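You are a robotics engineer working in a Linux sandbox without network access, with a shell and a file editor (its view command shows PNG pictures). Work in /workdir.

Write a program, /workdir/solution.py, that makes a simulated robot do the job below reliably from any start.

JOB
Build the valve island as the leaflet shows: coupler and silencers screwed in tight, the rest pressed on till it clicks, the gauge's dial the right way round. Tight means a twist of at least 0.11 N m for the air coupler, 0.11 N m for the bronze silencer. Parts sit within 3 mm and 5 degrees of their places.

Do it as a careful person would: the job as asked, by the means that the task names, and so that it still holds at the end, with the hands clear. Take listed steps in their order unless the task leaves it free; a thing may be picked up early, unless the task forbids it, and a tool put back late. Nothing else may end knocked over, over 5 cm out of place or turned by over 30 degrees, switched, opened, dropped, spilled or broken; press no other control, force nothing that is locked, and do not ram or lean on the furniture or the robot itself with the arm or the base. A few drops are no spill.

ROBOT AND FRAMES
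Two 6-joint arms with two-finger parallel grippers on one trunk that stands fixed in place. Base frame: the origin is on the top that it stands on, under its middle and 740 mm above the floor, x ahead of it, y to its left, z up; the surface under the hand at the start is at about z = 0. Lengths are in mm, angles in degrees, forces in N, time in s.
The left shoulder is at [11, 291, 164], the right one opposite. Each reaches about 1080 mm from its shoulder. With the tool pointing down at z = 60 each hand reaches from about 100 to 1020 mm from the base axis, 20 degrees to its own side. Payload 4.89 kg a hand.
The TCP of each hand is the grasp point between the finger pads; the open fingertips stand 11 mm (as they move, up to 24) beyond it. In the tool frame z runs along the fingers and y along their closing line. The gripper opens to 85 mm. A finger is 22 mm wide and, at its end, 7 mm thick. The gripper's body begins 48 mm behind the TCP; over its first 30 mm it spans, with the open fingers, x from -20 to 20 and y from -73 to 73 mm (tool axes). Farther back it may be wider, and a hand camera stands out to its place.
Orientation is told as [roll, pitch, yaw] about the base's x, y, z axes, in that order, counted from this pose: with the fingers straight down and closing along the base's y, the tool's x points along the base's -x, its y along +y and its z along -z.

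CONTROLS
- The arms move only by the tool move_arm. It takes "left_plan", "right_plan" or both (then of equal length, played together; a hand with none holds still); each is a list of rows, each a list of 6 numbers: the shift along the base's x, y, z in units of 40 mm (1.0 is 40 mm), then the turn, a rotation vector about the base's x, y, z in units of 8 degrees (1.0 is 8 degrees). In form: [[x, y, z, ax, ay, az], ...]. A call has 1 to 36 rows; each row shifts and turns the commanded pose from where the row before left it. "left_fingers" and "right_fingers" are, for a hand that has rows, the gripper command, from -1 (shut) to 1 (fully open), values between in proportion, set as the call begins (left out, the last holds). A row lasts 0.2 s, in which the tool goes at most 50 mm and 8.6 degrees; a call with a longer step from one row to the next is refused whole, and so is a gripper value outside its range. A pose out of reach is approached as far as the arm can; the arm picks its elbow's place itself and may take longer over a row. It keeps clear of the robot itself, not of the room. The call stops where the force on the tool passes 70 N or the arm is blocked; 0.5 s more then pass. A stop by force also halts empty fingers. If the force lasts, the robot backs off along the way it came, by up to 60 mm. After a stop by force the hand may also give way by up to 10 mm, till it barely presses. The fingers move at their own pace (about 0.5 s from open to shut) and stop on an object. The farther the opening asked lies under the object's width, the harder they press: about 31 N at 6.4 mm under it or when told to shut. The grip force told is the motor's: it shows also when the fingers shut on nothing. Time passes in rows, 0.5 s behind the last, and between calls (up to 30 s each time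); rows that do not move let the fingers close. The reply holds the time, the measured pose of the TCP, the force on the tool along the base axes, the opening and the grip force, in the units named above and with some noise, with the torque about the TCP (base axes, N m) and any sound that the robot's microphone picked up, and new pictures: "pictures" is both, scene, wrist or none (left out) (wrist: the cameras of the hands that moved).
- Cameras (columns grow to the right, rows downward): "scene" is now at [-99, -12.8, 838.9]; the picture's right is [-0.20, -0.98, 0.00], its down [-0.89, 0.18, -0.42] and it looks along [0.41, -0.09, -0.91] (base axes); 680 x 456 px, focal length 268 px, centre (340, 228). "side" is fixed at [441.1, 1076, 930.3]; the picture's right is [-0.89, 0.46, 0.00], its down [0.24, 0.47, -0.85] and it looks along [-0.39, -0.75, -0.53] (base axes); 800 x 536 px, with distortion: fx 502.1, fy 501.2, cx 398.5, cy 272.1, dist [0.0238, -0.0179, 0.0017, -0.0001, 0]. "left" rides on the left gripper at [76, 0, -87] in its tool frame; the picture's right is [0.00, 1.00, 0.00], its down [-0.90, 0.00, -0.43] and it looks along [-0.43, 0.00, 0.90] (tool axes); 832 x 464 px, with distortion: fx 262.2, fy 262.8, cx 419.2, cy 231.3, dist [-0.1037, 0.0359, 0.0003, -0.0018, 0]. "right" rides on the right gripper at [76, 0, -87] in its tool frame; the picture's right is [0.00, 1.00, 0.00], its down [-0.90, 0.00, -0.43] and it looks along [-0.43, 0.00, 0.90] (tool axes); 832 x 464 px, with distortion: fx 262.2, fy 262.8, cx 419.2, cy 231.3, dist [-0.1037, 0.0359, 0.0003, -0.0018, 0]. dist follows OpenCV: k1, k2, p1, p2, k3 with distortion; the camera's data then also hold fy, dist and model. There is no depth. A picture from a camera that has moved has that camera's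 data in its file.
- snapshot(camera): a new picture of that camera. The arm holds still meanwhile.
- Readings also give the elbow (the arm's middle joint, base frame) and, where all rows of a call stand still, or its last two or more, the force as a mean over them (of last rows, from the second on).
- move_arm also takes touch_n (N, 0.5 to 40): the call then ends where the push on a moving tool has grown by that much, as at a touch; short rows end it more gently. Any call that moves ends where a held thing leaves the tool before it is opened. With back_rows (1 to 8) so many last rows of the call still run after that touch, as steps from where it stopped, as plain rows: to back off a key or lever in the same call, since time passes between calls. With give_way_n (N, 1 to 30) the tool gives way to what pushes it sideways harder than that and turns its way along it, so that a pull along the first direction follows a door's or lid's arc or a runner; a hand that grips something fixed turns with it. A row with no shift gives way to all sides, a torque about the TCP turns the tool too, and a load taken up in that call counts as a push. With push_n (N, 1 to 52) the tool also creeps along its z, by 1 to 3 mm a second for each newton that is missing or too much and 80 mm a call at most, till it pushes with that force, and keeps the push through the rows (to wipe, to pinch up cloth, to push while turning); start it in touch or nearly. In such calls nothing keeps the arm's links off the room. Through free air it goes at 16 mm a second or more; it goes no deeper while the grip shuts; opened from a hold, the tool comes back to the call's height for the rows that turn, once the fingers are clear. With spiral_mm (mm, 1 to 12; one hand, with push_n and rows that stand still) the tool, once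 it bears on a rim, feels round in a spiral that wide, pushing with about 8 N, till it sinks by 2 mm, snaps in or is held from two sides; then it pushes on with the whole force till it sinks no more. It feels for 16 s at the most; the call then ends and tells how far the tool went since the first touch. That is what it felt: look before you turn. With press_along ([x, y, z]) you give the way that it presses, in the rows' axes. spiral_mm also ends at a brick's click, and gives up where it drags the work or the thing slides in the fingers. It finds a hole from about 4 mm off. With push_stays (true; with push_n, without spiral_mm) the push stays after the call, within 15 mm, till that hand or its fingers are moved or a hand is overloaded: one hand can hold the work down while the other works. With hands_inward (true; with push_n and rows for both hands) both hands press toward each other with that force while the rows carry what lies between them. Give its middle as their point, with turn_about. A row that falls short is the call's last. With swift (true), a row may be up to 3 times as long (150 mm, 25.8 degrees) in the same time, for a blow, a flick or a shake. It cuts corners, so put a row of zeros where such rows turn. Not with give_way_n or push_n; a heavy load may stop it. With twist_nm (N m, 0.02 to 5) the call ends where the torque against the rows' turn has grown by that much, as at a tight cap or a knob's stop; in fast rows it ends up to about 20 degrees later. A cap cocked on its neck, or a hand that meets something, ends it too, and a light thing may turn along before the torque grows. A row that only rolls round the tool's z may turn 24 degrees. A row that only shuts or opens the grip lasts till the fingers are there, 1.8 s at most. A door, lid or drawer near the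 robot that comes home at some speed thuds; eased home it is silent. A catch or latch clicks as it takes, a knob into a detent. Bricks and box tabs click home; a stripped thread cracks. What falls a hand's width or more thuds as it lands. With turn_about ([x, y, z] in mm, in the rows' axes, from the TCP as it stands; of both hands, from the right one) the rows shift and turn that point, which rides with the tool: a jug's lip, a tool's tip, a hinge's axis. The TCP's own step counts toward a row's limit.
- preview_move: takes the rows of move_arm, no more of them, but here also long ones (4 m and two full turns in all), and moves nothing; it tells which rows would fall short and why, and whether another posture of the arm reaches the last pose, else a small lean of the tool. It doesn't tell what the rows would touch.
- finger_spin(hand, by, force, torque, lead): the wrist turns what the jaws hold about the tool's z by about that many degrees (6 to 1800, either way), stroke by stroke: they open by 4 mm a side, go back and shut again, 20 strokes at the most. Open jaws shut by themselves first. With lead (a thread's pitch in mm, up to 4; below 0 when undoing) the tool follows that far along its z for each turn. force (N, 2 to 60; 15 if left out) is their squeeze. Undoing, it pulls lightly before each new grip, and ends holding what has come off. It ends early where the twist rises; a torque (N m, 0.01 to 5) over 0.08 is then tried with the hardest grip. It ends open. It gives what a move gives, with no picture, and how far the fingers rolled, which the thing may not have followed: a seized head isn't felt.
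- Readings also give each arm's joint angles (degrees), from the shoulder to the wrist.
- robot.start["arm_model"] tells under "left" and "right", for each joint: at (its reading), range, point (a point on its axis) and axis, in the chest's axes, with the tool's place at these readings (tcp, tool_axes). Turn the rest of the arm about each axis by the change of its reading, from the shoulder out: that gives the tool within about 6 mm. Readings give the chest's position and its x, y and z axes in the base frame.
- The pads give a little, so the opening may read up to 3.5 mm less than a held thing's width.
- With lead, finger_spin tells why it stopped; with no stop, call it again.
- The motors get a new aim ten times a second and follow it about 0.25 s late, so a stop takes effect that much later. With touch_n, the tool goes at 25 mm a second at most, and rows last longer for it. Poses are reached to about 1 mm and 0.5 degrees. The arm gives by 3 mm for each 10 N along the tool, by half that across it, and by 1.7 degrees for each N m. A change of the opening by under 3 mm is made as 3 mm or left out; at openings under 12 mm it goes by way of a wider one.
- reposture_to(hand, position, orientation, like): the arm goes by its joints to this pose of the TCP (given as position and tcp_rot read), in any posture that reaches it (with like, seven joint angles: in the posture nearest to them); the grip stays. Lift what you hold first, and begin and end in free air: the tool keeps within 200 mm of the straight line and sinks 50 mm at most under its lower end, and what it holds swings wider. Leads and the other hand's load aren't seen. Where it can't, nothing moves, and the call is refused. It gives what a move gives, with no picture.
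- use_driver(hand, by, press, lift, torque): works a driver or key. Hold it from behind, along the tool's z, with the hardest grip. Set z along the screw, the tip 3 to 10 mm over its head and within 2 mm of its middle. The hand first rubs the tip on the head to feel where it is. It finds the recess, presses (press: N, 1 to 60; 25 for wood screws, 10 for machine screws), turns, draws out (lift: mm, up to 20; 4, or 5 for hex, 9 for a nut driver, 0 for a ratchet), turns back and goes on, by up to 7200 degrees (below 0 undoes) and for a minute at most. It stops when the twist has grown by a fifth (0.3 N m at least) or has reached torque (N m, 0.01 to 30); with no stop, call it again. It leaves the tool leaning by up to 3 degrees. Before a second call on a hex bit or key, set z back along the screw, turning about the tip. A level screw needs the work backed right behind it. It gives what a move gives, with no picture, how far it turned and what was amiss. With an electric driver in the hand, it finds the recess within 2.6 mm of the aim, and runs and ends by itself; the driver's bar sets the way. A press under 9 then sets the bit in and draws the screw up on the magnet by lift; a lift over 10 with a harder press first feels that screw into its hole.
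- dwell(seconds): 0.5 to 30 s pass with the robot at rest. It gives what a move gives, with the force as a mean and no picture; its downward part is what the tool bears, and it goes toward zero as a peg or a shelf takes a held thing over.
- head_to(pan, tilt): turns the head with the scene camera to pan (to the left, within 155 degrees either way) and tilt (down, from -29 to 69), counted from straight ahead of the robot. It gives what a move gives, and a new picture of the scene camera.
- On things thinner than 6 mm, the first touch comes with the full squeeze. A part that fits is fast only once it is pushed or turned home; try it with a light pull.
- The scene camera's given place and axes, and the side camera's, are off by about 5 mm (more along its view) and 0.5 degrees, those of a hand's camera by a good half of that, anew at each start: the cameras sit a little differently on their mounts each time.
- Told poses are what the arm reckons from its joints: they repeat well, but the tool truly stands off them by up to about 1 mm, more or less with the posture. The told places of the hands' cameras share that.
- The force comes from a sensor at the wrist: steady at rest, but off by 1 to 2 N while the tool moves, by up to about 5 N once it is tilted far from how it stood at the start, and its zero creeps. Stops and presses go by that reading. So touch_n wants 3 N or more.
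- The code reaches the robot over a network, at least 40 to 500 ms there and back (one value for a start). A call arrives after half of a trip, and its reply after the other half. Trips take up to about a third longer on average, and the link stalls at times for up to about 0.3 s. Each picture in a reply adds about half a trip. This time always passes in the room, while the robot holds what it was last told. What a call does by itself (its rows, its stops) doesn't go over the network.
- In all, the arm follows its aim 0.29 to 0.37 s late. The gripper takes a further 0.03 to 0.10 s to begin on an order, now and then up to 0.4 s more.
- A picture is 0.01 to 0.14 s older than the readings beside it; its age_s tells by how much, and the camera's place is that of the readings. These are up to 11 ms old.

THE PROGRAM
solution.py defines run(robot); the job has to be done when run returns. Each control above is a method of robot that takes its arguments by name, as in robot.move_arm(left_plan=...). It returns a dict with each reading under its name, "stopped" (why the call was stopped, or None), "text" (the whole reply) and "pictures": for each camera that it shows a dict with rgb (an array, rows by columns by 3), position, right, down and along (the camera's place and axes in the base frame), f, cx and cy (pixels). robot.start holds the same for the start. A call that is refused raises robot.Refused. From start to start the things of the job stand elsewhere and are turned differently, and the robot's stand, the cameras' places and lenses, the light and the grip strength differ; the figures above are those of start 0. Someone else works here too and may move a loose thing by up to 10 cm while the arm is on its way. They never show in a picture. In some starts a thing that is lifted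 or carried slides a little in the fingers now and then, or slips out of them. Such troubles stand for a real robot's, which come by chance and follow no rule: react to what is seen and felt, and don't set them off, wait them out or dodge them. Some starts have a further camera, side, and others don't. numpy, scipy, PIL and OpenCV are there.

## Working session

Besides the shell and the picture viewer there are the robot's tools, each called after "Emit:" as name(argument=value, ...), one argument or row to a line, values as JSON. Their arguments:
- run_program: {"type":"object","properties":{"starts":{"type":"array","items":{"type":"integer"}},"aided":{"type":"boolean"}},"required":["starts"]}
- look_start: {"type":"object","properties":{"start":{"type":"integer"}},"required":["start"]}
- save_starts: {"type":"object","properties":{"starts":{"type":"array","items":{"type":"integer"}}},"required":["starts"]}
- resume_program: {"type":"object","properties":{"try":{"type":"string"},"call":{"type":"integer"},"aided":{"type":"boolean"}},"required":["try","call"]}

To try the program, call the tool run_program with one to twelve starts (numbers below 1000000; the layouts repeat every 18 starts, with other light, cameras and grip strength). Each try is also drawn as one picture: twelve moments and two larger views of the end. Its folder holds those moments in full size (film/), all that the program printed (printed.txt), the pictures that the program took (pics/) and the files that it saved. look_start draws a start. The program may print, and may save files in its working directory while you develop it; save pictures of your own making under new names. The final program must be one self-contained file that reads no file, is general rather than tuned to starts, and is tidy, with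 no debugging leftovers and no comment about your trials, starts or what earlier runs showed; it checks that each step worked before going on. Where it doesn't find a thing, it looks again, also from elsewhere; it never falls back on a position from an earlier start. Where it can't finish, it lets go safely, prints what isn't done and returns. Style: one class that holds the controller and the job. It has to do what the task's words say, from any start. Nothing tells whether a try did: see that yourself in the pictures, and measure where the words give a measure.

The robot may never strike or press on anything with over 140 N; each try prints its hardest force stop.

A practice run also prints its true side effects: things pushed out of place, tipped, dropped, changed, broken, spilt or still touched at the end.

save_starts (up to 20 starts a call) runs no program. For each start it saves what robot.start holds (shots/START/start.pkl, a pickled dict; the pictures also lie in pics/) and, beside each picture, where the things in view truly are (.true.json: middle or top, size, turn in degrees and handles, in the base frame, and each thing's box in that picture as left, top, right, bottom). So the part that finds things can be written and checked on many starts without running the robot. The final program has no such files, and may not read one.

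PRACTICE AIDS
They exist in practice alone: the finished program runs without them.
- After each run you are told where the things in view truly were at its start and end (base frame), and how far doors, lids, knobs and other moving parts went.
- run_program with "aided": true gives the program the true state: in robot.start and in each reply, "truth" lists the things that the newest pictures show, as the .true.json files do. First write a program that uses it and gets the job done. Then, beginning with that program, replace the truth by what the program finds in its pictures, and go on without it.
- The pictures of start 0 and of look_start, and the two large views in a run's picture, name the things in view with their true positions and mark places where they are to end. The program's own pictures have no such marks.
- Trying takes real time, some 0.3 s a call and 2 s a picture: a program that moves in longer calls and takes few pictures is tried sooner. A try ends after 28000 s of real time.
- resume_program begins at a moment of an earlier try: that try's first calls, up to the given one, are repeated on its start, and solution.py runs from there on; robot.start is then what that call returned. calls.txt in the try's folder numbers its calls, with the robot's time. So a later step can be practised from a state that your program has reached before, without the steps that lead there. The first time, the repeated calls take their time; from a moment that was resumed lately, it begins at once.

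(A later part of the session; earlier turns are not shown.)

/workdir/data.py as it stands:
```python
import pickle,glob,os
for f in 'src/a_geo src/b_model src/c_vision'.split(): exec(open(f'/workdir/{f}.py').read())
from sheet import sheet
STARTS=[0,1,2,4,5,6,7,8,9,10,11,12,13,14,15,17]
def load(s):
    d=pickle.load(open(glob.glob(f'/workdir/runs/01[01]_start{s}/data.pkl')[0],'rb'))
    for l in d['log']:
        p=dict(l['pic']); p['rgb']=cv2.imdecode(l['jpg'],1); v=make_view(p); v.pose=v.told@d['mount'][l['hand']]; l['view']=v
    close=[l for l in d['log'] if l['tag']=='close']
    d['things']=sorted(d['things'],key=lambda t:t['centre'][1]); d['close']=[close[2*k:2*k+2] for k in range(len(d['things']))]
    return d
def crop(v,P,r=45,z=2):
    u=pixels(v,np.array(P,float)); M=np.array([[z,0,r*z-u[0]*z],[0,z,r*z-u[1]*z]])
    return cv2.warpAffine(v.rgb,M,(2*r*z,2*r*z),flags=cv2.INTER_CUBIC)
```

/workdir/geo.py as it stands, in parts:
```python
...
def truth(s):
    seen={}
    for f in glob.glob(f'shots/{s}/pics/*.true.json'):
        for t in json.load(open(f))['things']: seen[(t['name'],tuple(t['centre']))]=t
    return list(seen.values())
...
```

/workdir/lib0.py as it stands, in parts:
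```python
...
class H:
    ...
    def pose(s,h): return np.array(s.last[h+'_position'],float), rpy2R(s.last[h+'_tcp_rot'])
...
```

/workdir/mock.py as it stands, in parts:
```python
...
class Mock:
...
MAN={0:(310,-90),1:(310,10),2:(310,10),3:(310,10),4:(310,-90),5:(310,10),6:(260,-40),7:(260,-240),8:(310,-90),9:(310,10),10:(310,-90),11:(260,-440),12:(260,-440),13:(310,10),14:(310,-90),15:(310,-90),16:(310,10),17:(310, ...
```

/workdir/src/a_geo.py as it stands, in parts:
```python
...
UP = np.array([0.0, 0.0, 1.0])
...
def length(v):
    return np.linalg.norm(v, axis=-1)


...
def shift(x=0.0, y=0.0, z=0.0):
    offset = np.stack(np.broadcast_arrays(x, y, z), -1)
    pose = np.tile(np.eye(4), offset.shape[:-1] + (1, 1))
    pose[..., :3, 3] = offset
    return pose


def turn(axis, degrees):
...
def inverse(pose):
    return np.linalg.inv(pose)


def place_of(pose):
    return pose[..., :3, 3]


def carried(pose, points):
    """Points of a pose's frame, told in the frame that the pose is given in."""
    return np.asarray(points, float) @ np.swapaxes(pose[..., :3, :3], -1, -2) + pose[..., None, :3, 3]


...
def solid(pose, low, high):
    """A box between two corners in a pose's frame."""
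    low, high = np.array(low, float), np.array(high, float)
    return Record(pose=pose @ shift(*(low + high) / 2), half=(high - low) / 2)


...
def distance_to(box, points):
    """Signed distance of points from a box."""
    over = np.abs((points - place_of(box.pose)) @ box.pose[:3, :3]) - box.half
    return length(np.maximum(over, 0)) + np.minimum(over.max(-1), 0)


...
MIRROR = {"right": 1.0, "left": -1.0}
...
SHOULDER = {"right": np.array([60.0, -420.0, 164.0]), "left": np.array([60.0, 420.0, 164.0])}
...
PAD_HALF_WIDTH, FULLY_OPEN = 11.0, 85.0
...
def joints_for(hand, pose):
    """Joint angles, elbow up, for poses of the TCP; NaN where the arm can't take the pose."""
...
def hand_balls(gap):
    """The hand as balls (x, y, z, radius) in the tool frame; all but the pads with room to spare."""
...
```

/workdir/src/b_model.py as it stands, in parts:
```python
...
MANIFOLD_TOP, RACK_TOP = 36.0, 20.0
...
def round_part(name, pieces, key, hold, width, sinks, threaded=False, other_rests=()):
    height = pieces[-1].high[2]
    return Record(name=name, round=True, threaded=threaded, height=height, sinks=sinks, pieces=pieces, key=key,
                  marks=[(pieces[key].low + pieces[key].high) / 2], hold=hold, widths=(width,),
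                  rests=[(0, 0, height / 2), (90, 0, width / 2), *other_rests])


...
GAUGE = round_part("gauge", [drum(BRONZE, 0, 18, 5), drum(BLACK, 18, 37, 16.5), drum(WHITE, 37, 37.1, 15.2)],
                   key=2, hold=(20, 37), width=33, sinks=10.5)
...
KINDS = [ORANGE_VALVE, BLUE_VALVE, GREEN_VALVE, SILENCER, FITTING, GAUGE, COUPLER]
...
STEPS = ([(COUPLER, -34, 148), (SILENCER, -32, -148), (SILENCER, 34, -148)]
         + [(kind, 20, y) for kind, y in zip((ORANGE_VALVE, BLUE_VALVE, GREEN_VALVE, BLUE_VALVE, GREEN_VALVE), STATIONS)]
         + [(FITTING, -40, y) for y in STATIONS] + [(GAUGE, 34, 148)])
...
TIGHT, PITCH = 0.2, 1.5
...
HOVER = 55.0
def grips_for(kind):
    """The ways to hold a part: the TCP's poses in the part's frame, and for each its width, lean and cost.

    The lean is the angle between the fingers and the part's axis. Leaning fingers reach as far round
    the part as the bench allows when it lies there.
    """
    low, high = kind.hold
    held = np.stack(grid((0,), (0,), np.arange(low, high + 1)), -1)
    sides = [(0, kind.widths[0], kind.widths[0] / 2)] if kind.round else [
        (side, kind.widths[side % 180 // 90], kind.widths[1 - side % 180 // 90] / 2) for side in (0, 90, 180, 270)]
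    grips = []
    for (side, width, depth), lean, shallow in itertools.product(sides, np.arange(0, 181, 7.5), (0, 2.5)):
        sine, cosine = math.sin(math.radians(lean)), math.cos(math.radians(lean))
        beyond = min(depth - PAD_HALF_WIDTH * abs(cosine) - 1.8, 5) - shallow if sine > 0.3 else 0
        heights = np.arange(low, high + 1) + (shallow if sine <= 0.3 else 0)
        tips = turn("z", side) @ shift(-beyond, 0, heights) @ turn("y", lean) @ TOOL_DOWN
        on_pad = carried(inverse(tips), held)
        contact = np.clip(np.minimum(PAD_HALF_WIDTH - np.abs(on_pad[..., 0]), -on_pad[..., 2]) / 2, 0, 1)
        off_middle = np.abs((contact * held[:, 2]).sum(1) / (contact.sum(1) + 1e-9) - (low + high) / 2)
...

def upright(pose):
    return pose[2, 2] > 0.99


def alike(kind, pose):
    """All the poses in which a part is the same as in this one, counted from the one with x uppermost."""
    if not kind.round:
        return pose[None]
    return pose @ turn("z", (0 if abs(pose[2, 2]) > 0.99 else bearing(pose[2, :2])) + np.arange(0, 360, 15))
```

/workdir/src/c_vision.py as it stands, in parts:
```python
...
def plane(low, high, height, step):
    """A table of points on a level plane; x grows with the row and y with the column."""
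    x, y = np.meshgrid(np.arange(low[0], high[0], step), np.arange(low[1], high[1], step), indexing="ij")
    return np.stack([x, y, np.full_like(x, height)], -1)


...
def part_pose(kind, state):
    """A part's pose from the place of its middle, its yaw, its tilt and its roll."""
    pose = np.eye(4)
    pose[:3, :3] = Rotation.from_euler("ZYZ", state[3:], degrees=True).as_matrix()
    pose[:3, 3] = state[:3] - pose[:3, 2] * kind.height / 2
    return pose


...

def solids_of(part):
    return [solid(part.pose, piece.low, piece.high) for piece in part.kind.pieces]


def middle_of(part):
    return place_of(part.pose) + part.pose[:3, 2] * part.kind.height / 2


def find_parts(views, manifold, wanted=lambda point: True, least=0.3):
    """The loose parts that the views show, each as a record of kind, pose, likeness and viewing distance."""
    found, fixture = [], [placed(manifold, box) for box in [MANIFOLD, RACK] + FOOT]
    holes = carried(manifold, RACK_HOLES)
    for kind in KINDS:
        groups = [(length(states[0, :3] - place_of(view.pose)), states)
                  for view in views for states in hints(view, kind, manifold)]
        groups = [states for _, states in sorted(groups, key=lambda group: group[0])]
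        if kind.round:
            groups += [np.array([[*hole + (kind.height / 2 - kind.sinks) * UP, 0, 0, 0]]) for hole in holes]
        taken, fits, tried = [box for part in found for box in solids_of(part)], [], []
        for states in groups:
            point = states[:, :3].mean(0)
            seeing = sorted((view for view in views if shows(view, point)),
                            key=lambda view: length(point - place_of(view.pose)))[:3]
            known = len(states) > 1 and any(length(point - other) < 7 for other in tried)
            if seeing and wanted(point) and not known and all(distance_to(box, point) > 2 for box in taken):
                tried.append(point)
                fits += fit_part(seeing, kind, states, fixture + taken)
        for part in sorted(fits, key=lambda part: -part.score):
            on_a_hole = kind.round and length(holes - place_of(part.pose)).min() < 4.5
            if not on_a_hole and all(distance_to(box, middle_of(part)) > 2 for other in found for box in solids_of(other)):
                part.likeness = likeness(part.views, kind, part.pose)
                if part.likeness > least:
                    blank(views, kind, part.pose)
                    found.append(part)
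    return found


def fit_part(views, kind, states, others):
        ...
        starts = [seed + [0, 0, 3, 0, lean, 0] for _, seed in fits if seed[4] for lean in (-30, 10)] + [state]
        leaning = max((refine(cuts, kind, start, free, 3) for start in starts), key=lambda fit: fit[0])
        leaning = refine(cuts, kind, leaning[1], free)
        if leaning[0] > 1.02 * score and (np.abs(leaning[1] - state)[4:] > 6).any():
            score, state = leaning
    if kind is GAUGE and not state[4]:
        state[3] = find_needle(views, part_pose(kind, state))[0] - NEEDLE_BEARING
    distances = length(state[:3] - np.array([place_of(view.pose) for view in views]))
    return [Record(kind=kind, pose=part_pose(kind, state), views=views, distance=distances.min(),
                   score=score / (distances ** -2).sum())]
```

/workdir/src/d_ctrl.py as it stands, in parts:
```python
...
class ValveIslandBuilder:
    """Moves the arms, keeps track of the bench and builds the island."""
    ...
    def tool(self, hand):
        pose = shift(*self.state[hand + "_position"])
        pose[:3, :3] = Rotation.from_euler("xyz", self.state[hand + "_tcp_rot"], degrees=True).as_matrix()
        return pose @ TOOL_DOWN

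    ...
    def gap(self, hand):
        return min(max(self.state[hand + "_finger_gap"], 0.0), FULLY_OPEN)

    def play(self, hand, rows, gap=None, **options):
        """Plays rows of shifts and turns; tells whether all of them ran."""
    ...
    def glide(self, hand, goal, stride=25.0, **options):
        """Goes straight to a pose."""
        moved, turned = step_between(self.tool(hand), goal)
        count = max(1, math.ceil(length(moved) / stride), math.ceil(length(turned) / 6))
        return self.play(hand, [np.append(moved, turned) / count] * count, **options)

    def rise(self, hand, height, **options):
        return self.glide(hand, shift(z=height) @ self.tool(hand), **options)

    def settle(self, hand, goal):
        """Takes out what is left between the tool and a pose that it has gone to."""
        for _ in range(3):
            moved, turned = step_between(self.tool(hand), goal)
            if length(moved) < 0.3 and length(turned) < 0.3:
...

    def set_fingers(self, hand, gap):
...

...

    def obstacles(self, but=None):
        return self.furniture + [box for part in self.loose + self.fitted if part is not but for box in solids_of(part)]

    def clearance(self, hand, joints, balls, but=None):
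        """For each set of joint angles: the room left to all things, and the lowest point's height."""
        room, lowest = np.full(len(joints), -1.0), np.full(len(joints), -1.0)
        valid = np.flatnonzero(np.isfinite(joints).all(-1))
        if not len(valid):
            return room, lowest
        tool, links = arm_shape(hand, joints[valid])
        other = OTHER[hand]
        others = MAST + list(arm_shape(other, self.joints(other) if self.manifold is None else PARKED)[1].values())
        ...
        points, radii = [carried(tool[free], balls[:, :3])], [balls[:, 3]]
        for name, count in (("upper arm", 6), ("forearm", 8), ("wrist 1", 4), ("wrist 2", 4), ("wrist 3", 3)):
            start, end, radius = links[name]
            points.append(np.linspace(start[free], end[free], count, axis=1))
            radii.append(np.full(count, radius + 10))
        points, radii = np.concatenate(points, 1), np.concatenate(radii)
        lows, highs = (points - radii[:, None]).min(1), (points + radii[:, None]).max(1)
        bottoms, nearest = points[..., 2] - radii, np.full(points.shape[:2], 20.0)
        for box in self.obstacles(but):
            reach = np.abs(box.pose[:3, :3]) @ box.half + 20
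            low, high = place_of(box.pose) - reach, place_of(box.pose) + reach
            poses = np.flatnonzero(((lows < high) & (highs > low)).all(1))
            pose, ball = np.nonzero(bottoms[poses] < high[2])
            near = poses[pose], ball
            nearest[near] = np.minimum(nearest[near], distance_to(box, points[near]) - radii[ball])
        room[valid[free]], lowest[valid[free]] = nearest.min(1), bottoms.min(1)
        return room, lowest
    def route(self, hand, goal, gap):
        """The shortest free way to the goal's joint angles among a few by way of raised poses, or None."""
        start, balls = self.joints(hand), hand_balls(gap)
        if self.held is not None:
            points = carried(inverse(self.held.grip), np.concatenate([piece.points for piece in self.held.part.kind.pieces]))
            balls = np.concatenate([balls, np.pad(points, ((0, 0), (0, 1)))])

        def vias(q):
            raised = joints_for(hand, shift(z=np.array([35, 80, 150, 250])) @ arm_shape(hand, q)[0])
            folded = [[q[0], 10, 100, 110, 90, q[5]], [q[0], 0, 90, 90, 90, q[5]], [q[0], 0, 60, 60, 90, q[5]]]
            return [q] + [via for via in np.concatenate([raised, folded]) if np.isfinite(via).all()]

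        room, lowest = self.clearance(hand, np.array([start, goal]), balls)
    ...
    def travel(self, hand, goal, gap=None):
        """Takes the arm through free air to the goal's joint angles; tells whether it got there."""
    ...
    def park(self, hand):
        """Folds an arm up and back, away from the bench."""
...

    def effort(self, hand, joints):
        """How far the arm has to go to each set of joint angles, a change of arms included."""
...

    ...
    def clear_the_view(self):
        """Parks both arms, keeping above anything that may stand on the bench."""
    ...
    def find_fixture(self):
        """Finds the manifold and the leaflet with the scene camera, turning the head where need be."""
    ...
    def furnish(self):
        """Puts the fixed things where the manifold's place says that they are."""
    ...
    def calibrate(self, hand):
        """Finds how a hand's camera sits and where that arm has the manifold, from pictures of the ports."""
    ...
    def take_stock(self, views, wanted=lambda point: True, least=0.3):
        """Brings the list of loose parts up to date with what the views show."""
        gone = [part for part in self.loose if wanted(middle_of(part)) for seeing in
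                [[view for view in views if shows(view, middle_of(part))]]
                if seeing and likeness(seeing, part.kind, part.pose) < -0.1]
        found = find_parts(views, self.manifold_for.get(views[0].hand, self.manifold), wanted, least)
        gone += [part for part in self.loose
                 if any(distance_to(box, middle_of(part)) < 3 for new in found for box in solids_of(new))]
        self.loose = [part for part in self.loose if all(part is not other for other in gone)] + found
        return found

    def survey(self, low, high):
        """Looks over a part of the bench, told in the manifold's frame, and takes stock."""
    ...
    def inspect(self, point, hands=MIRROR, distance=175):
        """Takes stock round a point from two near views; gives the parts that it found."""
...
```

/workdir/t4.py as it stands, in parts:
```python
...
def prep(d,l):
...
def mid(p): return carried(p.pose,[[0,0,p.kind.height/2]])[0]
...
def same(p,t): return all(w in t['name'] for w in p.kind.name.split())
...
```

```bash
cd /workdir && python - <<'E'
s=open('src/b_model.py').read()
s=s.replace("rests=[(0, 0, height / 2), (90, 0, width / 2), *other_rests])","rests=[(0, 0, height / 2), (90, 180, width / 2), *other_rests])")
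s=s.replace('''    sides = [(0, kind.widths[0], kind.widths[0] / 2)] if kind.round else [
        (side, kind.widths[side % 180 // 90], kind.widths[1 - side % 180 // 90] / 2) for side in (0, 90, 180, 270)]
''','''    if kind.round:
        sides = [(side, kind.widths[0], kind.widths[0] / 2) for side in range(0, 360 if kind is GAUGE else 1, 15)]
    else:
        sides = [(side, kind.widths[k % 2], kind.widths[1 - k % 2] / 2) for k, side in enumerate(range(0, 360, 90))]
''')
i=s.index("def upright(pose)")
s=s[:i]+'''def alike(kind, pose):
    """All the poses in which a part is the same as in this one."""
    return pose @ turn("z", np.arange(0, 360 if kind.round and kind is not GAUGE else 1, 15))
'''
open('src/b_model.py','w').write(s)
s=open('src/d_ctrl.py').read()
s=s.replace('''    def obstacles(self, but=None):
        return self.furniture + [box for part in self.loose + self.fitted if part is not but for box in solids_of(part)]
''','''    def obstacles(self):
        return self.furniture + [box for part in self.loose + self.fitted for box in part.solids]

    def forget(self, parts):
        self.loose = [part for part in self.loose if all(part is not other for other in parts)]
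''')
s=s.replace("balls, but=None):","balls):").replace("self.obstacles(but)","self.obstacles()")
s=s.replace('''        self.loose = [part for part in self.loose if all(part is not other for other in gone)] + found
''','''        self.forget(gone)
        self.loose += found
''')
s=s.replace("for box in solids_of(part)]","for box in part.solids]").replace("for box in solids_of(new))","for box in new.solids)")
s=s.replace("self.held.part.kind.pieces","self.held.kind.pieces")
open('src/d_ctrl.py','w').write(s)
s=open('src/c_vision.py').read()
s=s.replace('''def solids_of(part):
    return [solid(part.pose, piece.low, piece.high) for piece in part.kind.pieces]
''','''def make_part(kind, pose, **more):
    return Record(kind=kind, pose=pose, solids=[solid(pose, piece.low, piece.high) for piece in kind.pieces], **more)
''')
s=s.replace("for box in solids_of(part)]","for box in part.solids]").replace("for box in solids_of(other))","for box in other.solids)")
s=s.replace('''    return [Record(kind=kind, pose=part_pose(kind, state), views=views, distance=distances.min(),
                   score=score / (distances ** -2).sum())]''','''    return [make_part(kind, part_pose(kind, state), views=views, score=score / (distances ** -2).sum())]''')
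open('src/c_vision.py','w').write(s)
E
cat > src/e_job.py <<'E'

    # ----- planning -----

    def access(self, hand, kind, poses, chosen, spare):
        """For each chosen grip: the cost of the best way to have it on a part in one of the poses, and the tool's pose."""
        grips = self.grips[kind.name]
        tools = poses[:, None] @ grips.poses
        lean = np.degrees(np.arccos(np.clip(-tools[..., 2, 2], -1, 1)))
        askew = np.abs(tools[..., 2, 1])
        costs = np.full(lean.shape, np.inf)
        for width in np.unique(grips.widths[chosen]):
            where = np.flatnonzero(chosen & (grips.widths == width) & (lean < 63) & (askew < 0.28))
            some = tools.reshape(-1, 4, 4)[where]
            low, high = joints_for(hand, some), joints_for(hand, shift(z=HOVER) @ some)
            reached = np.abs(high - low).max(1) < 40
            where, low, high = where[reached], low[reached], high[reached]
            balls = np.concatenate([hand_balls(min(width + spare, FULLY_OPEN)), hand_balls(width)[:20],
                                    hand_balls(width)[:20] * [1, -1, 1, 1]])
            room, lowest = self.clearance(hand, low, balls)
            free = (room > 0.8) & (lowest > 1)
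            free[free] = self.clearance(hand, high[free], balls)[0] > 3
            costs.flat[where[free]] = (5 * np.maximum(5 - room, 0) + 0.03 * self.effort(hand, high))[free]
        costs += (lean / 14) ** 2 + 60 * askew + self.random.uniform(0, 2, costs.shape)
        return Record(costs=costs.min(0), tools=tools[costs.argmin(0), np.arange(len(grips.poses))])

    def picks(self, hand, kind, pose, chosen):
        """Like access, for taking a part: with the fingers well open or, where there is no room, barely so."""
        grips = self.grips[kind.name]
        wide = self.access(hand, kind, alike(kind, pose), chosen, 15)
        narrow = self.access(hand, kind, alike(kind, pose), chosen & (wide.costs > wide.costs.min() - 1) & (wide.costs.min() > 20), 6)
        tight = narrow.costs + 12 < wide.costs
        return Record(costs=np.where(tight, narrow.costs + 12, wide.costs) + grips.costs,
                      gaps=grips.widths + np.where(tight, 6, 15),
                      tools=np.where(tight[:, None, None], narrow.tools, wide.tools))

    def best_move(self, kind, picks, places, final):
        """The cheapest move, as a record, given each hand's ways to take a part and to place it; or None."""
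        grips, moves = self.grips[kind.name], []
        for hand in places:
            costs = picks[hand].costs + places[hand].costs
            k = costs.argmin()
            if np.isfinite(costs[k]):
                moves.append(Record(kind=kind, hand=hand, cost=costs[k], grip=grips.poses[k], width=grips.widths[k],
                                    gap=picks[hand].gaps[k], pick=picks[hand].tools[k], place=places[hand].tools[k],
                                    final=final))
        return min(moves, key=lambda move: move.cost, default=None)

    def free_spots(self, start, end):
        """Places on the mat with room round them, with their costs: the handiest between two points first."""
        spots = carried(self.manifold, plane((-260, -450), (280, 430), 0, 40).reshape(-1, 3))
        room = np.min([distance_to(box, spots + 10 * UP) for box in self.obstacles()], 0)
        for base, radius in ((0 * UP, 90), (SHOULDER["left"], 110), (SHOULDER["right"], 110)):
            room = np.minimum(room, length((spots - base)[:, :2]) - radius)
        costs = 0.05 * length(spots - start) + 0.03 * length(spots - end) + 0.4 * np.maximum(85 - room, 0)
        costs += self.random.uniform(0, 3, len(spots))
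        chosen = []
        for k in np.argsort(costs):
            if room[k] > 48 and all(length(spots[k] - spot) > 50 + 1.5 * len(chosen) for spot, _ in chosen):
                chosen.append((spots[k], costs[k]))
        return chosen

    def plan(self, part, home):
        """The first move on a part's way home: fit it, stand it on the mat, or lay it where that can be done."""
        kind, grips = part.kind, self.grips[part.kind.name]
        straight = grips.leans <= (0 if kind.threaded else 30)
        self.forget([part])
        homes = {hand: self.access(hand, kind, alike(kind, manifold @ home), straight, 8)
                 for hand, manifold in self.manifold_for.items()}
        for way in homes.values():
            way.costs += 0.5 * grips.leans + 0.3 * (grips.widths - kind.widths[0])

        def fit(pose):
            if pose[2, 2] < 0.95:
                return None
            picks = {hand: self.picks(hand, kind, pose, np.isfinite(way.costs)) for hand, way in homes.items()}
            return self.best_move(kind, picks, homes, True)

        def by_way_of(pose, rests, chosen, then, enough):
            picks = {hand: self.picks(hand, kind, pose, chosen) for hand in MIRROR}
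            moves = []
            for (spot, cost), rest in itertools.product(self.free_spots(place_of(pose), place_of(self.manifold @ home)), rests):
                places = {hand: self.access(hand, kind, shift(*spot) @ rest, np.isfinite(way.costs), 8)
                          for hand, way in picks.items() if np.isfinite(way.costs).any()}
                move = self.best_move(kind, picks, places, False)
                following = move and then(move.place @ inverse(move.grip))
                if following:
                    move.cost += cost + following.cost
                    moves.append(move)
                if not places or len(moves) == enough:
                    break
            return min(moves, key=lambda move: move.cost, default=None)

        def stand(pose, enough=1):
            return by_way_of(pose, [turn("z", np.arange(0, 360, 20))], grips.leans < 63, fit, enough)

        lying = [np.array([part_pose(kind, np.array([0, 0, height, quarter + yaw, tilt, roll], float))
                           for tilt, roll, height in kind.rests[1:3] for yaw in (0, 30, 60)]) for quarter in (0, 90, 180, 270)]
        move = None
        if any(np.isfinite(way.costs).any() for way in homes.values()):
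            move = fit(part.pose) or stand(part.pose, 3) or by_way_of(part.pose, lying, grips.leans >= 0, stand, 2)
        self.loose.append(part)
        return move

    # ----- handling a part -----

    def holds(self):
        return -6 < self.state[self.held.hand + "_finger_gap"] - self.held.width < 2.5

    def come_over(self, hand, pose, gap=None):
        above = shift(z=HOVER) @ pose
        arrived = self.travel(hand, joints_for(hand, above), gap)
        if arrived:
            self.settle(hand, above)
        return arrived

    def let_go(self, hand, gap):
        self.held = None
        self.set_fingers(hand, gap)
        self.rise(hand, HOVER)

    def pick(self, move, part):
        """Takes a part and lifts it; tells whether the hand has it."""
        hand = move.hand
        if not self.come_over(hand, move.pick, move.gap):
            return False
        if self.glide(hand, move.pick, touch_n=6):
            self.settle(hand, move.pick)
            self.set_fingers(hand, 0)
            self.held = move
            if self.holds():
                self.forget([part])
                self.rise(hand, HOVER)
                if self.holds():
                    return True
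        self.let_go(hand, move.gap)
        return False

    def put_down(self, move, pose):
        """Sets the held part down with the tool at a pose; tells whether it got there."""
        if not self.come_over(move.hand, pose):
            return False
        self.glide(move.hand, shift(z=7) @ pose, touch_n=4) and self.glide(move.hand, shift(z=-4) @ pose, 2, touch_n=3.5)
        arrived = self.holds()
        self.let_go(move.hand, move.width + 8)
        if arrived:
            self.loose.append(make_part(move.kind, pose @ inverse(move.grip), likeness=1.0))
        return arrived

    def height_over(self, hand, pose):
        return self.tool(hand)[2, 3] - pose[2, 3]

    def feel_home(self, move, force):
        """Presses the held part down, feeling round for its hole if it stands on the rim."""
        self.play(move.hand, np.zeros((3, 6)), push_n=force, spiral_mm=4, press_along=[0, 0, -1])

    def fit(self, move):
        """Puts the held part into its place and fastens it; tells whether it is fast."""
        hand = move.hand
        if not self.come_over(hand, move.place):
            return False
        entry = max(move.kind.sinks, 10) + 4
        self.glide(hand, shift(z=entry) @ move.place, touch_n=5) and self.glide(hand, shift(z=-3) @ move.place, 2.5, touch_n=4)
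        return self.screw_in(move) if move.kind.threaded else self.press_in(move)

    def screw_in(self, move):
        hand = move.hand
        if self.height_over(hand, move.place) > move.kind.sinks - 1.5:
            self.feel_home(move, 8)
        self.held = None
        for _ in range(4):
            self.state = self.robot.finger_spin(hand=hand, by=1800, lead=PITCH, torque=TIGHT)
            if self.state["stopped"]:
                break
        self.let_go(hand, move.width + 10)
        return True

    def press_in(self, move):
        hand = move.hand
        self.feel_home(move, 32)
        self.rise(hand, 22, stride=1.5, touch_n=40) if False else None
        self.let_go(hand, move.width + 8)
        return True

    # ----- the job -----

    def choose(self, kind):
        """The loose part of a kind to use next, after a new search if none is known."""
        for region in (None, ((-300, -490), (300, 490)), ((-345, -525), (390, 580))):
            if region is not None:
                self.survey(*region)
            parts = [part for part in self.loose if part.kind is kind]
            if parts:
                here = place_of(self.tool("left" if "left" in self.out else "right"))
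                return min(parts, key=lambda part: length(middle_of(part) - here) / 500 - part.pose[2, 2]
                           - 3 * min(part.likeness, 0.55) + self.random.uniform(0, 0.1))
        return None

    def do_step(self, kind, home):
        """Fits one part, with as many moves and new tries as that takes."""
        for _ in range(12):
            known = self.choose(kind)
            if known is None:
                return False
            move = self.plan(known, home)
            found = self.inspect(middle_of(known), [move.hand] if move else MIRROR)
            self.forget([known])
            part = min((part for part in found if part.kind is kind),
                       key=lambda part: length(middle_of(part) - middle_of(known)), default=None)
            if part is None or length(middle_of(part) - middle_of(known)) > 45:
                continue
            move = self.plan(part, home)
            if move is None or not self.pick(move, part):
                continue
            if move.final and self.fit(move):
                self.fitted.append(make_part(kind, self.manifold @ home))
                return True
            if move.final or not self.put_down(move, move.place):
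                self.recover(move)
        return False

    def recover(self, move):
        """After a move has failed: sets down what is still held, or looks for what fell."""
        if self.held is not None and self.holds() and self.put_down(move, move.pick):
            return
        self.held = None
        self.inspect(place_of(self.tool(move.hand)) * [1, 1, 0], distance=300)

    def build(self):
        done = 0
        if self.clear_the_view() and self.find_fixture():
            for hand in ("left", "right"):
                self.calibrate(hand) or self.calibrate(hand)
            self.survey((-300, -490), (300, 490))
            for kind, x, y in STEPS:
                if not self.do_step(kind, shift(x, y, MANIFOLD_TOP - kind.sinks)):
                    break
                done += 1
        for hand in MIRROR:
            self.park(hand)
        if done < len(STEPS):
            print("Not fitted:", ", ".join(kind.name for kind, _, _ in STEPS[done:]))


def run(robot):
    ValveIslandBuilder(robot).build()
E
cat > tp.py <<'E'
for f in 'src/a_geo src/b_model src/c_vision'.split(): exec(open(f'{f}.py').read())
exec(open('src/d_ctrl.py').read()+open('src/e_job.py').read()); exec(open('mock.py').read())
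import time,sys,pickle
np.set_printoptions(suppress=True,precision=0,linewidth=200)
def setup(s):
    m=Mock(s); b=ValveIslandBuilder(m); b.clear_the_view()
    L=[x for x in geo.truth(s) if x['name']=='leaflet'][0]
    b.manifold=shift(*MAN[s]); b.leaflet=inverse(b.manifold)@shift(*L['centre'][:2])@turn('z',L['yaw']+90)@shift(-96); b.furnish()
    b.manifold_for={h:b.manifold for h in MIRROR}; return m,b
def job(b,m,verbose=True):
    bad=0; out=[]
    for kind,x,y in STEPS:
        home=shift(x,y,36-kind.sinks); txt=kind.name[:3]
        for k in range(4):
            parts=[p for p in b.loose if p.kind is kind]
            if not parts: txt+=' none'; break
            p=max(parts,key=lambda p:p.pose[2,2]); t=time.time(); mv=b.plan(p,home); dt=time.time()-t
            if mv is None: txt+=' NOPLAN %s tilt %.0f (%.0fs)'%(middle_of(p),np.degrees(np.arccos(p.pose[2,2])),dt); bad+=1; b.forget([p]); break
            lean=lambda T:np.degrees(np.arccos(np.clip(-T[2,2],-1,1)))
            txt+=' %s%.0f>%.0f%s'%(mv.hand[0],lean(mv.pick),lean(mv.place),'!' if mv.gap-mv.width<10 else '')+(' c%.0f'%mv.cost if mv.cost>90 else '')+(' (%.0fs)'%dt if dt>3 else '')
            ok=b.come_over(mv.hand,mv.pick,mv.gap); b.forget([p]); b.held=mv; b.holds=lambda:True
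            ok2=b.come_over(mv.hand,mv.place); b.held=None
            if not(ok and ok2): txt+=' NOROUTE%d%d'%(ok,ok2); bad+=1
            if mv.final: b.fitted.append(make_part(kind,b.manifold@home)); break
            b.loose.append(make_part(kind,mv.place@inverse(mv.grip)))
        out.append(txt)
    return bad,out
if __name__=='__main__':
  INV=pickle.load(open('inv.pkl','rb'))
  for s in map(int,sys.argv[1:]):
    t=time.time(); m,b=setup(s); b.loose=[make_part([k for k in KINDS if k.name==n][0],P) for n,P in INV[s]]
    bad,out=job(b,m); print(s,'bad',bad,'cpu %.0f'%(time.time()-t),' | '.join(out),flush=True)
E
cat > mkinv.py <<'E'
from t4 import *
INV={}
for s in STARTS:
    d=load(s); INV[s]=[]
    for t,c in zip(d['things'],d['close']):
        M=d['man'][c[0]['hand']]; V=[prep(d,l) for l in c]; C=np.array(t['centre'],float)
        p=[p for p in find_parts(V,M,lambda p:length(p-C)<50) if same(p,t) and length(mid(p)-C)<15]
        if p: INV[s].append((p[0].kind.name,shift(*(np.round(M[:2,3],-1)-M[:2,3]))@p[0].pose))
pickle.dump(INV,open('inv.pkl','wb')); print({s:len(v) for s,v in INV.items()})
E
python mkinv.py; python tp.py 0
```

```text
{0: 14, 1: 14, 2: 14, 4: 14, 5: 14, 6: 14, 7: 14, 8: 14, 9: 13, 10: 14, 11: 14, 12: 14, 13: 14, 14: 14, 15: 14, 17: 14}
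0 bad 1 cpu 29 cou NOPLAN [ 322. -284.   11.] tilt 90 (0s) | sil l0>0 | sil l30>60 l0>0 | ora l30>60 l0>0 | blu l45>45 l0>0 | gre l45>45 l0>0 | blu r30>60 r0>0 | gre r45>45 r0>0 | fit r52>38 r0>0 | fit r0>0 r8>8 (3s) r45>45 r0>0 | fit r45>45 r0>0 | fit r30>60 r0>0 | fit r38>52 (4s) r0>0 | gau r0>0
```

```bash
cd /workdir && python - <<'E'
s=open('src/e_job.py').read()
s=s.replace("chosen & (wide.costs > wide.costs.min() - 1) & (wide.costs.min() > 20), 6)","chosen & (wide.costs.min() > 25), 6)")
open('src/e_job.py','w').write(s)
E
(python tp.py 0 1 2 4 5 6 7 8 > o1.txt 2>&1 & python tp.py 9 10 11 12 13 14 15 17 > o2.txt 2>&1; wait); cat o1.txt o2.txt | sed 's/ [lr]0>0 |/./g'
```

```text
0 bad 1 cpu 29 cou NOPLAN [ 322. -284.   11.] tilt 90 (0s) | sil. sil l30>60. ora l30>60. blu l45>45. gre l45>45. blu r30>60. gre r45>45. fit r52>38. fit r0>0 r8>8 (3s) r45>45. fit r45>45. fit r30>60. fit r38>52 (4s). gau r0>0
1 bad 2 cpu 38 cou r45>45. sil r60>30!. sil NOPLAN [ 366. -350.   10.] tilt 90 (0s) | ora r37>52. blu r0>0 r30>60. gre r37>52. blu r45>45. gre r15>15 c97 l45>45. fit l23>22 (4s) l0>0 l45>45. fit r60>30 NOROUTE00. fit l37>52. fit l15>15 (7s) l38>52 (3s). fit l45>45. gau r30>30
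2 bad 1 cpu 30 cou r52>38. sil. sil r52>38. ora r37>52. blu r38>52. gre r37>52. blu r45>45. gre r8>8 r37>52. fit l30>60. fit r60>30. fit r0>0 (7s) r45>45. fit r45>45. fit NOPLAN [ 268. -184.    9.] tilt 101 (1s) | gau l8>8
4 bad 2 cpu 37 cou r52>38! c95. sil r0>0 c99 r45>45. sil r45>45. ora r0>0 r45>45. blu r0>0 r52>38. gre r45>45 r15>15 | blu r45>45. gre r45>45. fit r0>0 l8>8 c91 l38>52. fit l0>0 c96 (6s) r60>30. fit r60>30. fit r8>8 r45>45 NOROUTE10. fit NOPLAN [ 325. -274.   11.] tilt 102 (1s) | gau r0>0
5 bad 1 cpu 37 cou NOPLAN [ 327. -175.   11.] tilt 90 (1s) | sil. sil r0>0 c114 l30>60. ora r38>52. blu r45>45. gre l45>45 l15>15 | blu l0>0 l45>45 l15>15 | gre l0>0 l45>45. fit l25>8 l30>60. fit l0>0 (3s) l30>60. fit l0>0 (4s) l30>60. fit l30>60. fit l23>8 (5s) l38>52. gau l0>0
6 bad 2 cpu 26 cou r30>60 c103 l0>0 NOROUTE01 | sil r7>8 c93 l45>45. sil l37>52. ora r38>52. blu r15>15 | gre r37>52. blu r52>38. gre r38>38 c97 r52>38. fit r30>60. fit r45>45. fit r0>0 (4s) NOPLAN [115. -35.   8.] tilt 90 (1s) | fit r45>45. fit l45>45. gau l0>0
7 bad 4 cpu 29 cou l30>60 c98. sil r45>45. sil r38>52. ora r45>45. blu r0>0 r8>8 r45>45 r15>15 | gre r37>52. blu r60>30. gre r37>52. fit r60>30 r8>8 | fit r8>8 (4s) r45>45 NOROUTE10. fit r45>45 NOROUTE10. fit r8>7 c95 (4s) l37>52 NOROUTE01. fit NOPLAN [ 343. -510.    8.] tilt 90 (1s) | gau r0>0
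8 bad 0 cpu 27 cou r37>52. sil r30>60!. sil r38>52. ora r37>52. blu r45>45. gre l0>0 c97 l45>45. blu l45>45. gre l30>30 l45>45. fit r0>0 c106 r30>60. fit r60>30. fit l60>30. fit r30>60 r8>8 | fit r38>52. gau r0>0
9 bad 1 cpu 31 cou r8>8 c131 r45>45. sil NOPLAN [ 381. -185.   10.] tilt 90 (1s) | sil r0>0 c121 r45>45. ora none | blu. gre l52>38 r15>15 | blu r30>60. gre r15>15 c91 l30>60. fit l8>8 c105 l37>52. fit l8>8 l45>45. fit l38>52 l8>8 | fit l8>8 l52>38. fit l8>8 (5s) l45>45. gau l0>0
10 bad 0 cpu 40 cou r30>60. sil r37>52. sil l38>52. ora r45>45. blu r15>15 | gre r45>45. blu r0>0 l52>38 l15>15 | gre l0>0 l45>45. fit l8>8 l45>45. fit r30>60. fit r8>8 (7s) r60>30 (4s). fit r0>0 (4s) r30>60. fit l46>60. gau l8>8
11 bad 3 cpu 25 cou r52>38 c97 l0>0 NOROUTE01 | sil r45>45. sil r45>45!. ora r0>0 l45>45. blu l8>8 | gre l37>52. blu l52>38 l15>15 | gre r0>0 c139 l30>60 NOROUTE01. fit r37>52 r8>8 | fit r0>0 c97 r30>60 r15>15 | fit r30>60 c118 (5s) l15>15 NOROUTE01 | fit r30>60 c94 r15>15 | fit r0>0 c91 r37>52 r8>8 | gau r0>0
12 bad 1 cpu 19 cou r30>60 c92. sil r45>45. sil r0>0 c90 r37>52. ora r45>45. blu r45>45. gre r0>0 c101 l52>38. blu l0>0 c90 l45>45 l15>15 | gre l0>0 c90 l45>45. fit r60>30 r8>8 | fit r30>60 r15>15 | fit r52>38 c102 l15>15 | fit r60>30 c101 r15>15 | fit NOPLAN [ 154. -761.    8.] tilt 90 (0s) | gau r0>0
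13 bad 1 cpu 26 cou NOPLAN [ 352. -179.   15.] tilt 82 (1s) | sil. sil l30>0 c100 l37>52. ora l0>0 l45>45. blu l15>15 | gre l45>45 l23>23 | blu r45>45. gre l45>45. fit l0>0 c94 l30>60. fit l8>8 l30>60. fit l8>8 l45>45. fit l45>45. fit l30>60. gau l0>0
14 bad 1 cpu 39 cou l30>60 c112. sil. sil r0>0 c123 r45>45. ora r8>8 r45>45. blu r7>8 c95 r45>45. gre r30>60. blu r45>45. gre r37>52. fit r0>0 r0>0 (5s) r30>60. fit r38>52. fit r60>30. fit l8>8 NOROUTE00 l30>60. fit l0>0 c119 (4s) l30>60. gau r0>0
15 bad 3 cpu 26 cou l0>0 c110 l45>45. sil NOPLAN [ 395. -394.   10.] tilt 90 (0s) | sil NOPLAN [ 392. -335.   10.] tilt 90 (1s) | ora. blu l30>60. gre r37>52 NOROUTE01 r15>15 | blu r30>60. gre r38>52. fit r30>60! c93. fit r15>15 r30>60. fit r0>0 r52>38. fit r0>0 (3s) r60>30. fit r60>30 r8>8 | gau r0>0
17 bad 0 cpu 34 cou l24>23. sil r30>0 c132 r37>52. sil r38>52. ora r15>15 r45>45 r8>8 | blu r30>60. gre l38>52. blu r7>8 r38>52 r15>15 | gre r30>60. fit r8>8 (4s) r30>60. fit r0>0 (3s) r52>38. fit l30>60. fit l30>60. fit l8>7 l37>52. gau l8>8
```

```bash
cd /workdir && cat > tq.py <<'E'
from tp import *
INV=pickle.load(open('inv.pkl','rb'))
for s,xy in eval(sys.argv[1]):
    m,b=setup(s); b.loose=[make_part([k for k in KINDS if k.name==n][0],P) for n,P in INV[s]]
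    p=min(b.loose,key=lambda p:length(middle_of(p)[:2]-xy)); b.forget([p]); g=b.grips[p.kind.name]
    print(s,p.kind.name,middle_of(p)-place_of(b.manifold),'axis',np.round(100*p.pose[:3,2]))
    T=alike(p.kind,p.pose)[:,None]@g.poses; lean=np.degrees(np.arccos(np.clip(-T[...,2,2],-1,1))); ok=(lean<63)&(abs(T[...,2,1])<.28)
    W=np.broadcast_to(g.widths,ok.shape)[ok]; L=np.broadcast_to(g.leans,ok.shape)[ok]; T=T[ok]; obs=b.obstacles()
    for w in np.unique(W):
        t=T[W==w]; balls=np.concatenate([hand_balls(w+6),hand_balls(w)[:20]]); pts=carried(t,balls[:,:3])
        D=np.array([(distance_to(o,pts)-balls[:,3]).min(1) for o in obs]); low=(pts[...,2]-balls[:,3]).min(1); r=np.where(low>1,D.min(0),-99); k=r.argmax()
        o=obs[D[:,k].argmin()]; bb=balls[(distance_to(o,pts[k])-balls[:,3]).argmin()]
        print('  w',w,'n',len(t),'handfree',(r>.8).sum(),'best %.1f lean'%r[k],L[W==w][k],'by',place_of(o.pose)-place_of(b.manifold),o.half,'ball',bb,end=' ')
        for h in MIRROR:
            q=joints_for(h,t[r>.8]); print(h,'ik',np.isfinite(q).all(1).sum(),'free',(b.clearance(h,q,balls)[0]>.8).sum(),end=' ')
        print()
E
python tq.py "[(0,(322,-284)),(5,(327,-175)),(13,(352,-179)),(2,(268,-184)),(4,(325,-274)),(1,(366,-350)),(7,(343,-510)),(9,(381,-185)),(12,(154,-761)),(15,(395,-394)),(15,(392,-335)),(6,(115,-35))]"
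```

```text
0 coupler [  12. -194.   11.] axis [-91.  41.   0.]
  w 22.0 n 204 handfree 0 best -4.7 lean 82.5 by [ -10. -280.   10.] [82. 67. 10.] ball [ -6. -22.  24.   0.] right ik 0 free 0 left ik 0 free 0 
  w 47.0 n 18 handfree 0 best -4.5 lean 90.0 by [ -10. -280.   10.] [82. 67. 10.] ball [-11.  34.  21.   0.] right ik 0 free 0 left ik 0 free 0 
5 coupler [  17. -185.   11.] axis [100.   7.   0.]
  w 22.0 n 204 handfree 0 best -6.3 lean 97.5 by [ 0.  0. 18.] [ 56. 166.  18.] ball [  8. -28.  17.   0.] right ik 0 free 0 left ik 0 free 0 
  w 47.0 n 18 handfree 1 best 1.2 lean 90.0 by [  39. -180.    3.] [9. 8. 3.] ball [  6. -26.  21.   0.] right ik 1 free 1 left ik 1 free 1 
13 coupler [  42. -189.   15.] axis [-84.  53.  13.]
  w 22.0 n 204 handfree 0 best -1.3 lean 127.5 by [ 0.  0. 18.] [ 56. 166.  18.] ball [11. 22. 24.  0.] right ik 0 free 0 left ik 0 free 0 
  w 47.0 n 18 handfree 0 best -5.5 lean 90.0 by [  83. -197.   10.] [10. 10. 14.] ball [11. 34. 15.  0.] right ik 0 free 0 left ik 0 free 0 
2 fitting [ -42. -194.    9.] axis [-22. -96. -18.]
  w 16.0 n 192 handfree 0 best 0.2 lean 75.0 by [ -10. -280.   10.] [82. 67. 10.] ball [ 11. -18.  12.   0.] right ik 0 free 0 left ik 0 free 0 
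  w 34.5 n 18 handfree 0 best -7.5 lean 90.0 by [ -10. -280.   10.] [82. 67. 10.] ball [-11. -28.  17.   0.] right ik 0 free 0 left ik 0 free 0 
4 fitting [  15. -184.   11.] axis [-61. -76. -21.]
  w 16.0 n 196 handfree 2 best 1.2 lean 105.0 by [0. 0. 4.] [ 65. 172.   4.] ball [-11.  11.  24.   0.] right ik 2 free 2 left ik 2 free 2 
  w 34.5 n 18 handfree 0 best -11.7 lean 90.0 by [ 0.  0. 18.] [ 56. 166.  18.] ball [ 8. 34. 16.  0.] right ik 0 free 0 left ik 0 free 0 
1 silencer [  56. -360.   10.] axis [-99.  15.   0.]
  w 20.0 n 204 handfree 0 best -6.8 lean 90.0 by [ -10. -280.   10.] [82. 67. 10.] ball [-11. -20.  24.   0.] right ik 0 free 0 left ik 0 free 0 
  w 42.0 n 18 handfree 0 best -2.7 lean 90.0 by [ -10. -280.   10.] [82. 67. 10.] ball [ 11. -32.  22.   0.] right ik 0 free 0 left ik 0 free 0 
7 fitting [  83. -270.    8.] axis [  6. 100.   0.]
  w 16.0 n 204 handfree 0 best -7.7 lean 112.5 by [ -10. -280.   10.] [82. 67. 10.] ball [ -8. -24.  17.   0.] right ik 0 free 0 left ik 0 free 0 
  w 34.5 n 18 handfree 0 best -1.7 lean 90.0 by [ -10. -280.   10.] [82. 67. 10.] ball [-11.  28.  23.   0.] right ik 0 free 0 left ik 0 free 0 
9 silencer [  71. -195.   10.] axis [-94. -33.   0.]
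  w 20.0 n 204 handfree 0 best -4.7 lean 67.5 by [ -10. -280.   10.] [82. 67. 10.] ball [ 11. -20.  18.   0.] right ik 0 free 0 left ik 0 free 0 
  w 42.0 n 18 handfree 0 best -2.1 lean 90.0 by [ -10. -280.   10.] [82. 67. 10.] ball [-11. -32.  22.   0.] right ik 0 free 0 left ik 0 free 0 
12 fitting [-106. -321.    8.] axis [-36. -93.   0.]
  w 16.0 n 204 handfree 0 best -6.2 lean 52.5 by [ -10. -280.   10.] [82. 67. 10.] ball [  8. -24.  17.   0.] right ik 0 free 0 left ik 0 free 0 
  w 34.5 n 18 handfree 0 best -6.5 lean 90.0 by [ -10. -280.   10.] [82. 67. 10.] ball [ 11. -28.  17.   0.] right ik 0 free 0 left ik 0 free 0 
15 silencer [  85. -304.   10.] axis [ 14. -99.   0.]
  w 20.0 n 204 handfree 0 best -6.3 lean 82.5 by [ -10. -280.   10.] [82. 67. 10.] ball [ 0. 20. 24.  0.] right ik 0 free 0 left ik 0 free 0 
  w 42.0 n 18 handfree 0 best -1.8 lean 90.0 by [ -10. -280.   10.] [82. 67. 10.] ball [-11. -32.  22.   0.] right ik 0 free 0 left ik 0 free 0 
15 silencer [  82. -245.   10.] axis [13. 99.  0.]
  w 20.0 n 204 handfree 0 best -6.8 lean 90.0 by [ -10. -280.   10.] [82. 67. 10.] ball [-11. -20.  24.   0.] right ik 0 free 0 left ik 0 free 0 
  w 42.0 n 18 handfree 0 best -5.0 lean 90.0 by [ -10. -280.   10.] [82. 67. 10.] ball [ 11. -32.  22.   0.] right ik 0 free 0 left ik 0 free 0 
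6 fitting [-145.    5.    8.] axis [-50.  86.   0.]
  w 16.0 n 204 handfree 56 best 57.7 lean 30.0 by [-197.  -68.    8.] [8. 8. 9.] ball [ 8. 24. 17.  0.] right ik 48 free 0 left ik 28 free 5 
  w 34.5 n 18 handfree 6 best 50.9 lean 90.0 by [ 0.  0. 18.] [ 56. 166.  18.] ball [  8.  42. -26.  13.] right ik 6 free 0 left ik 6 free 0 
```

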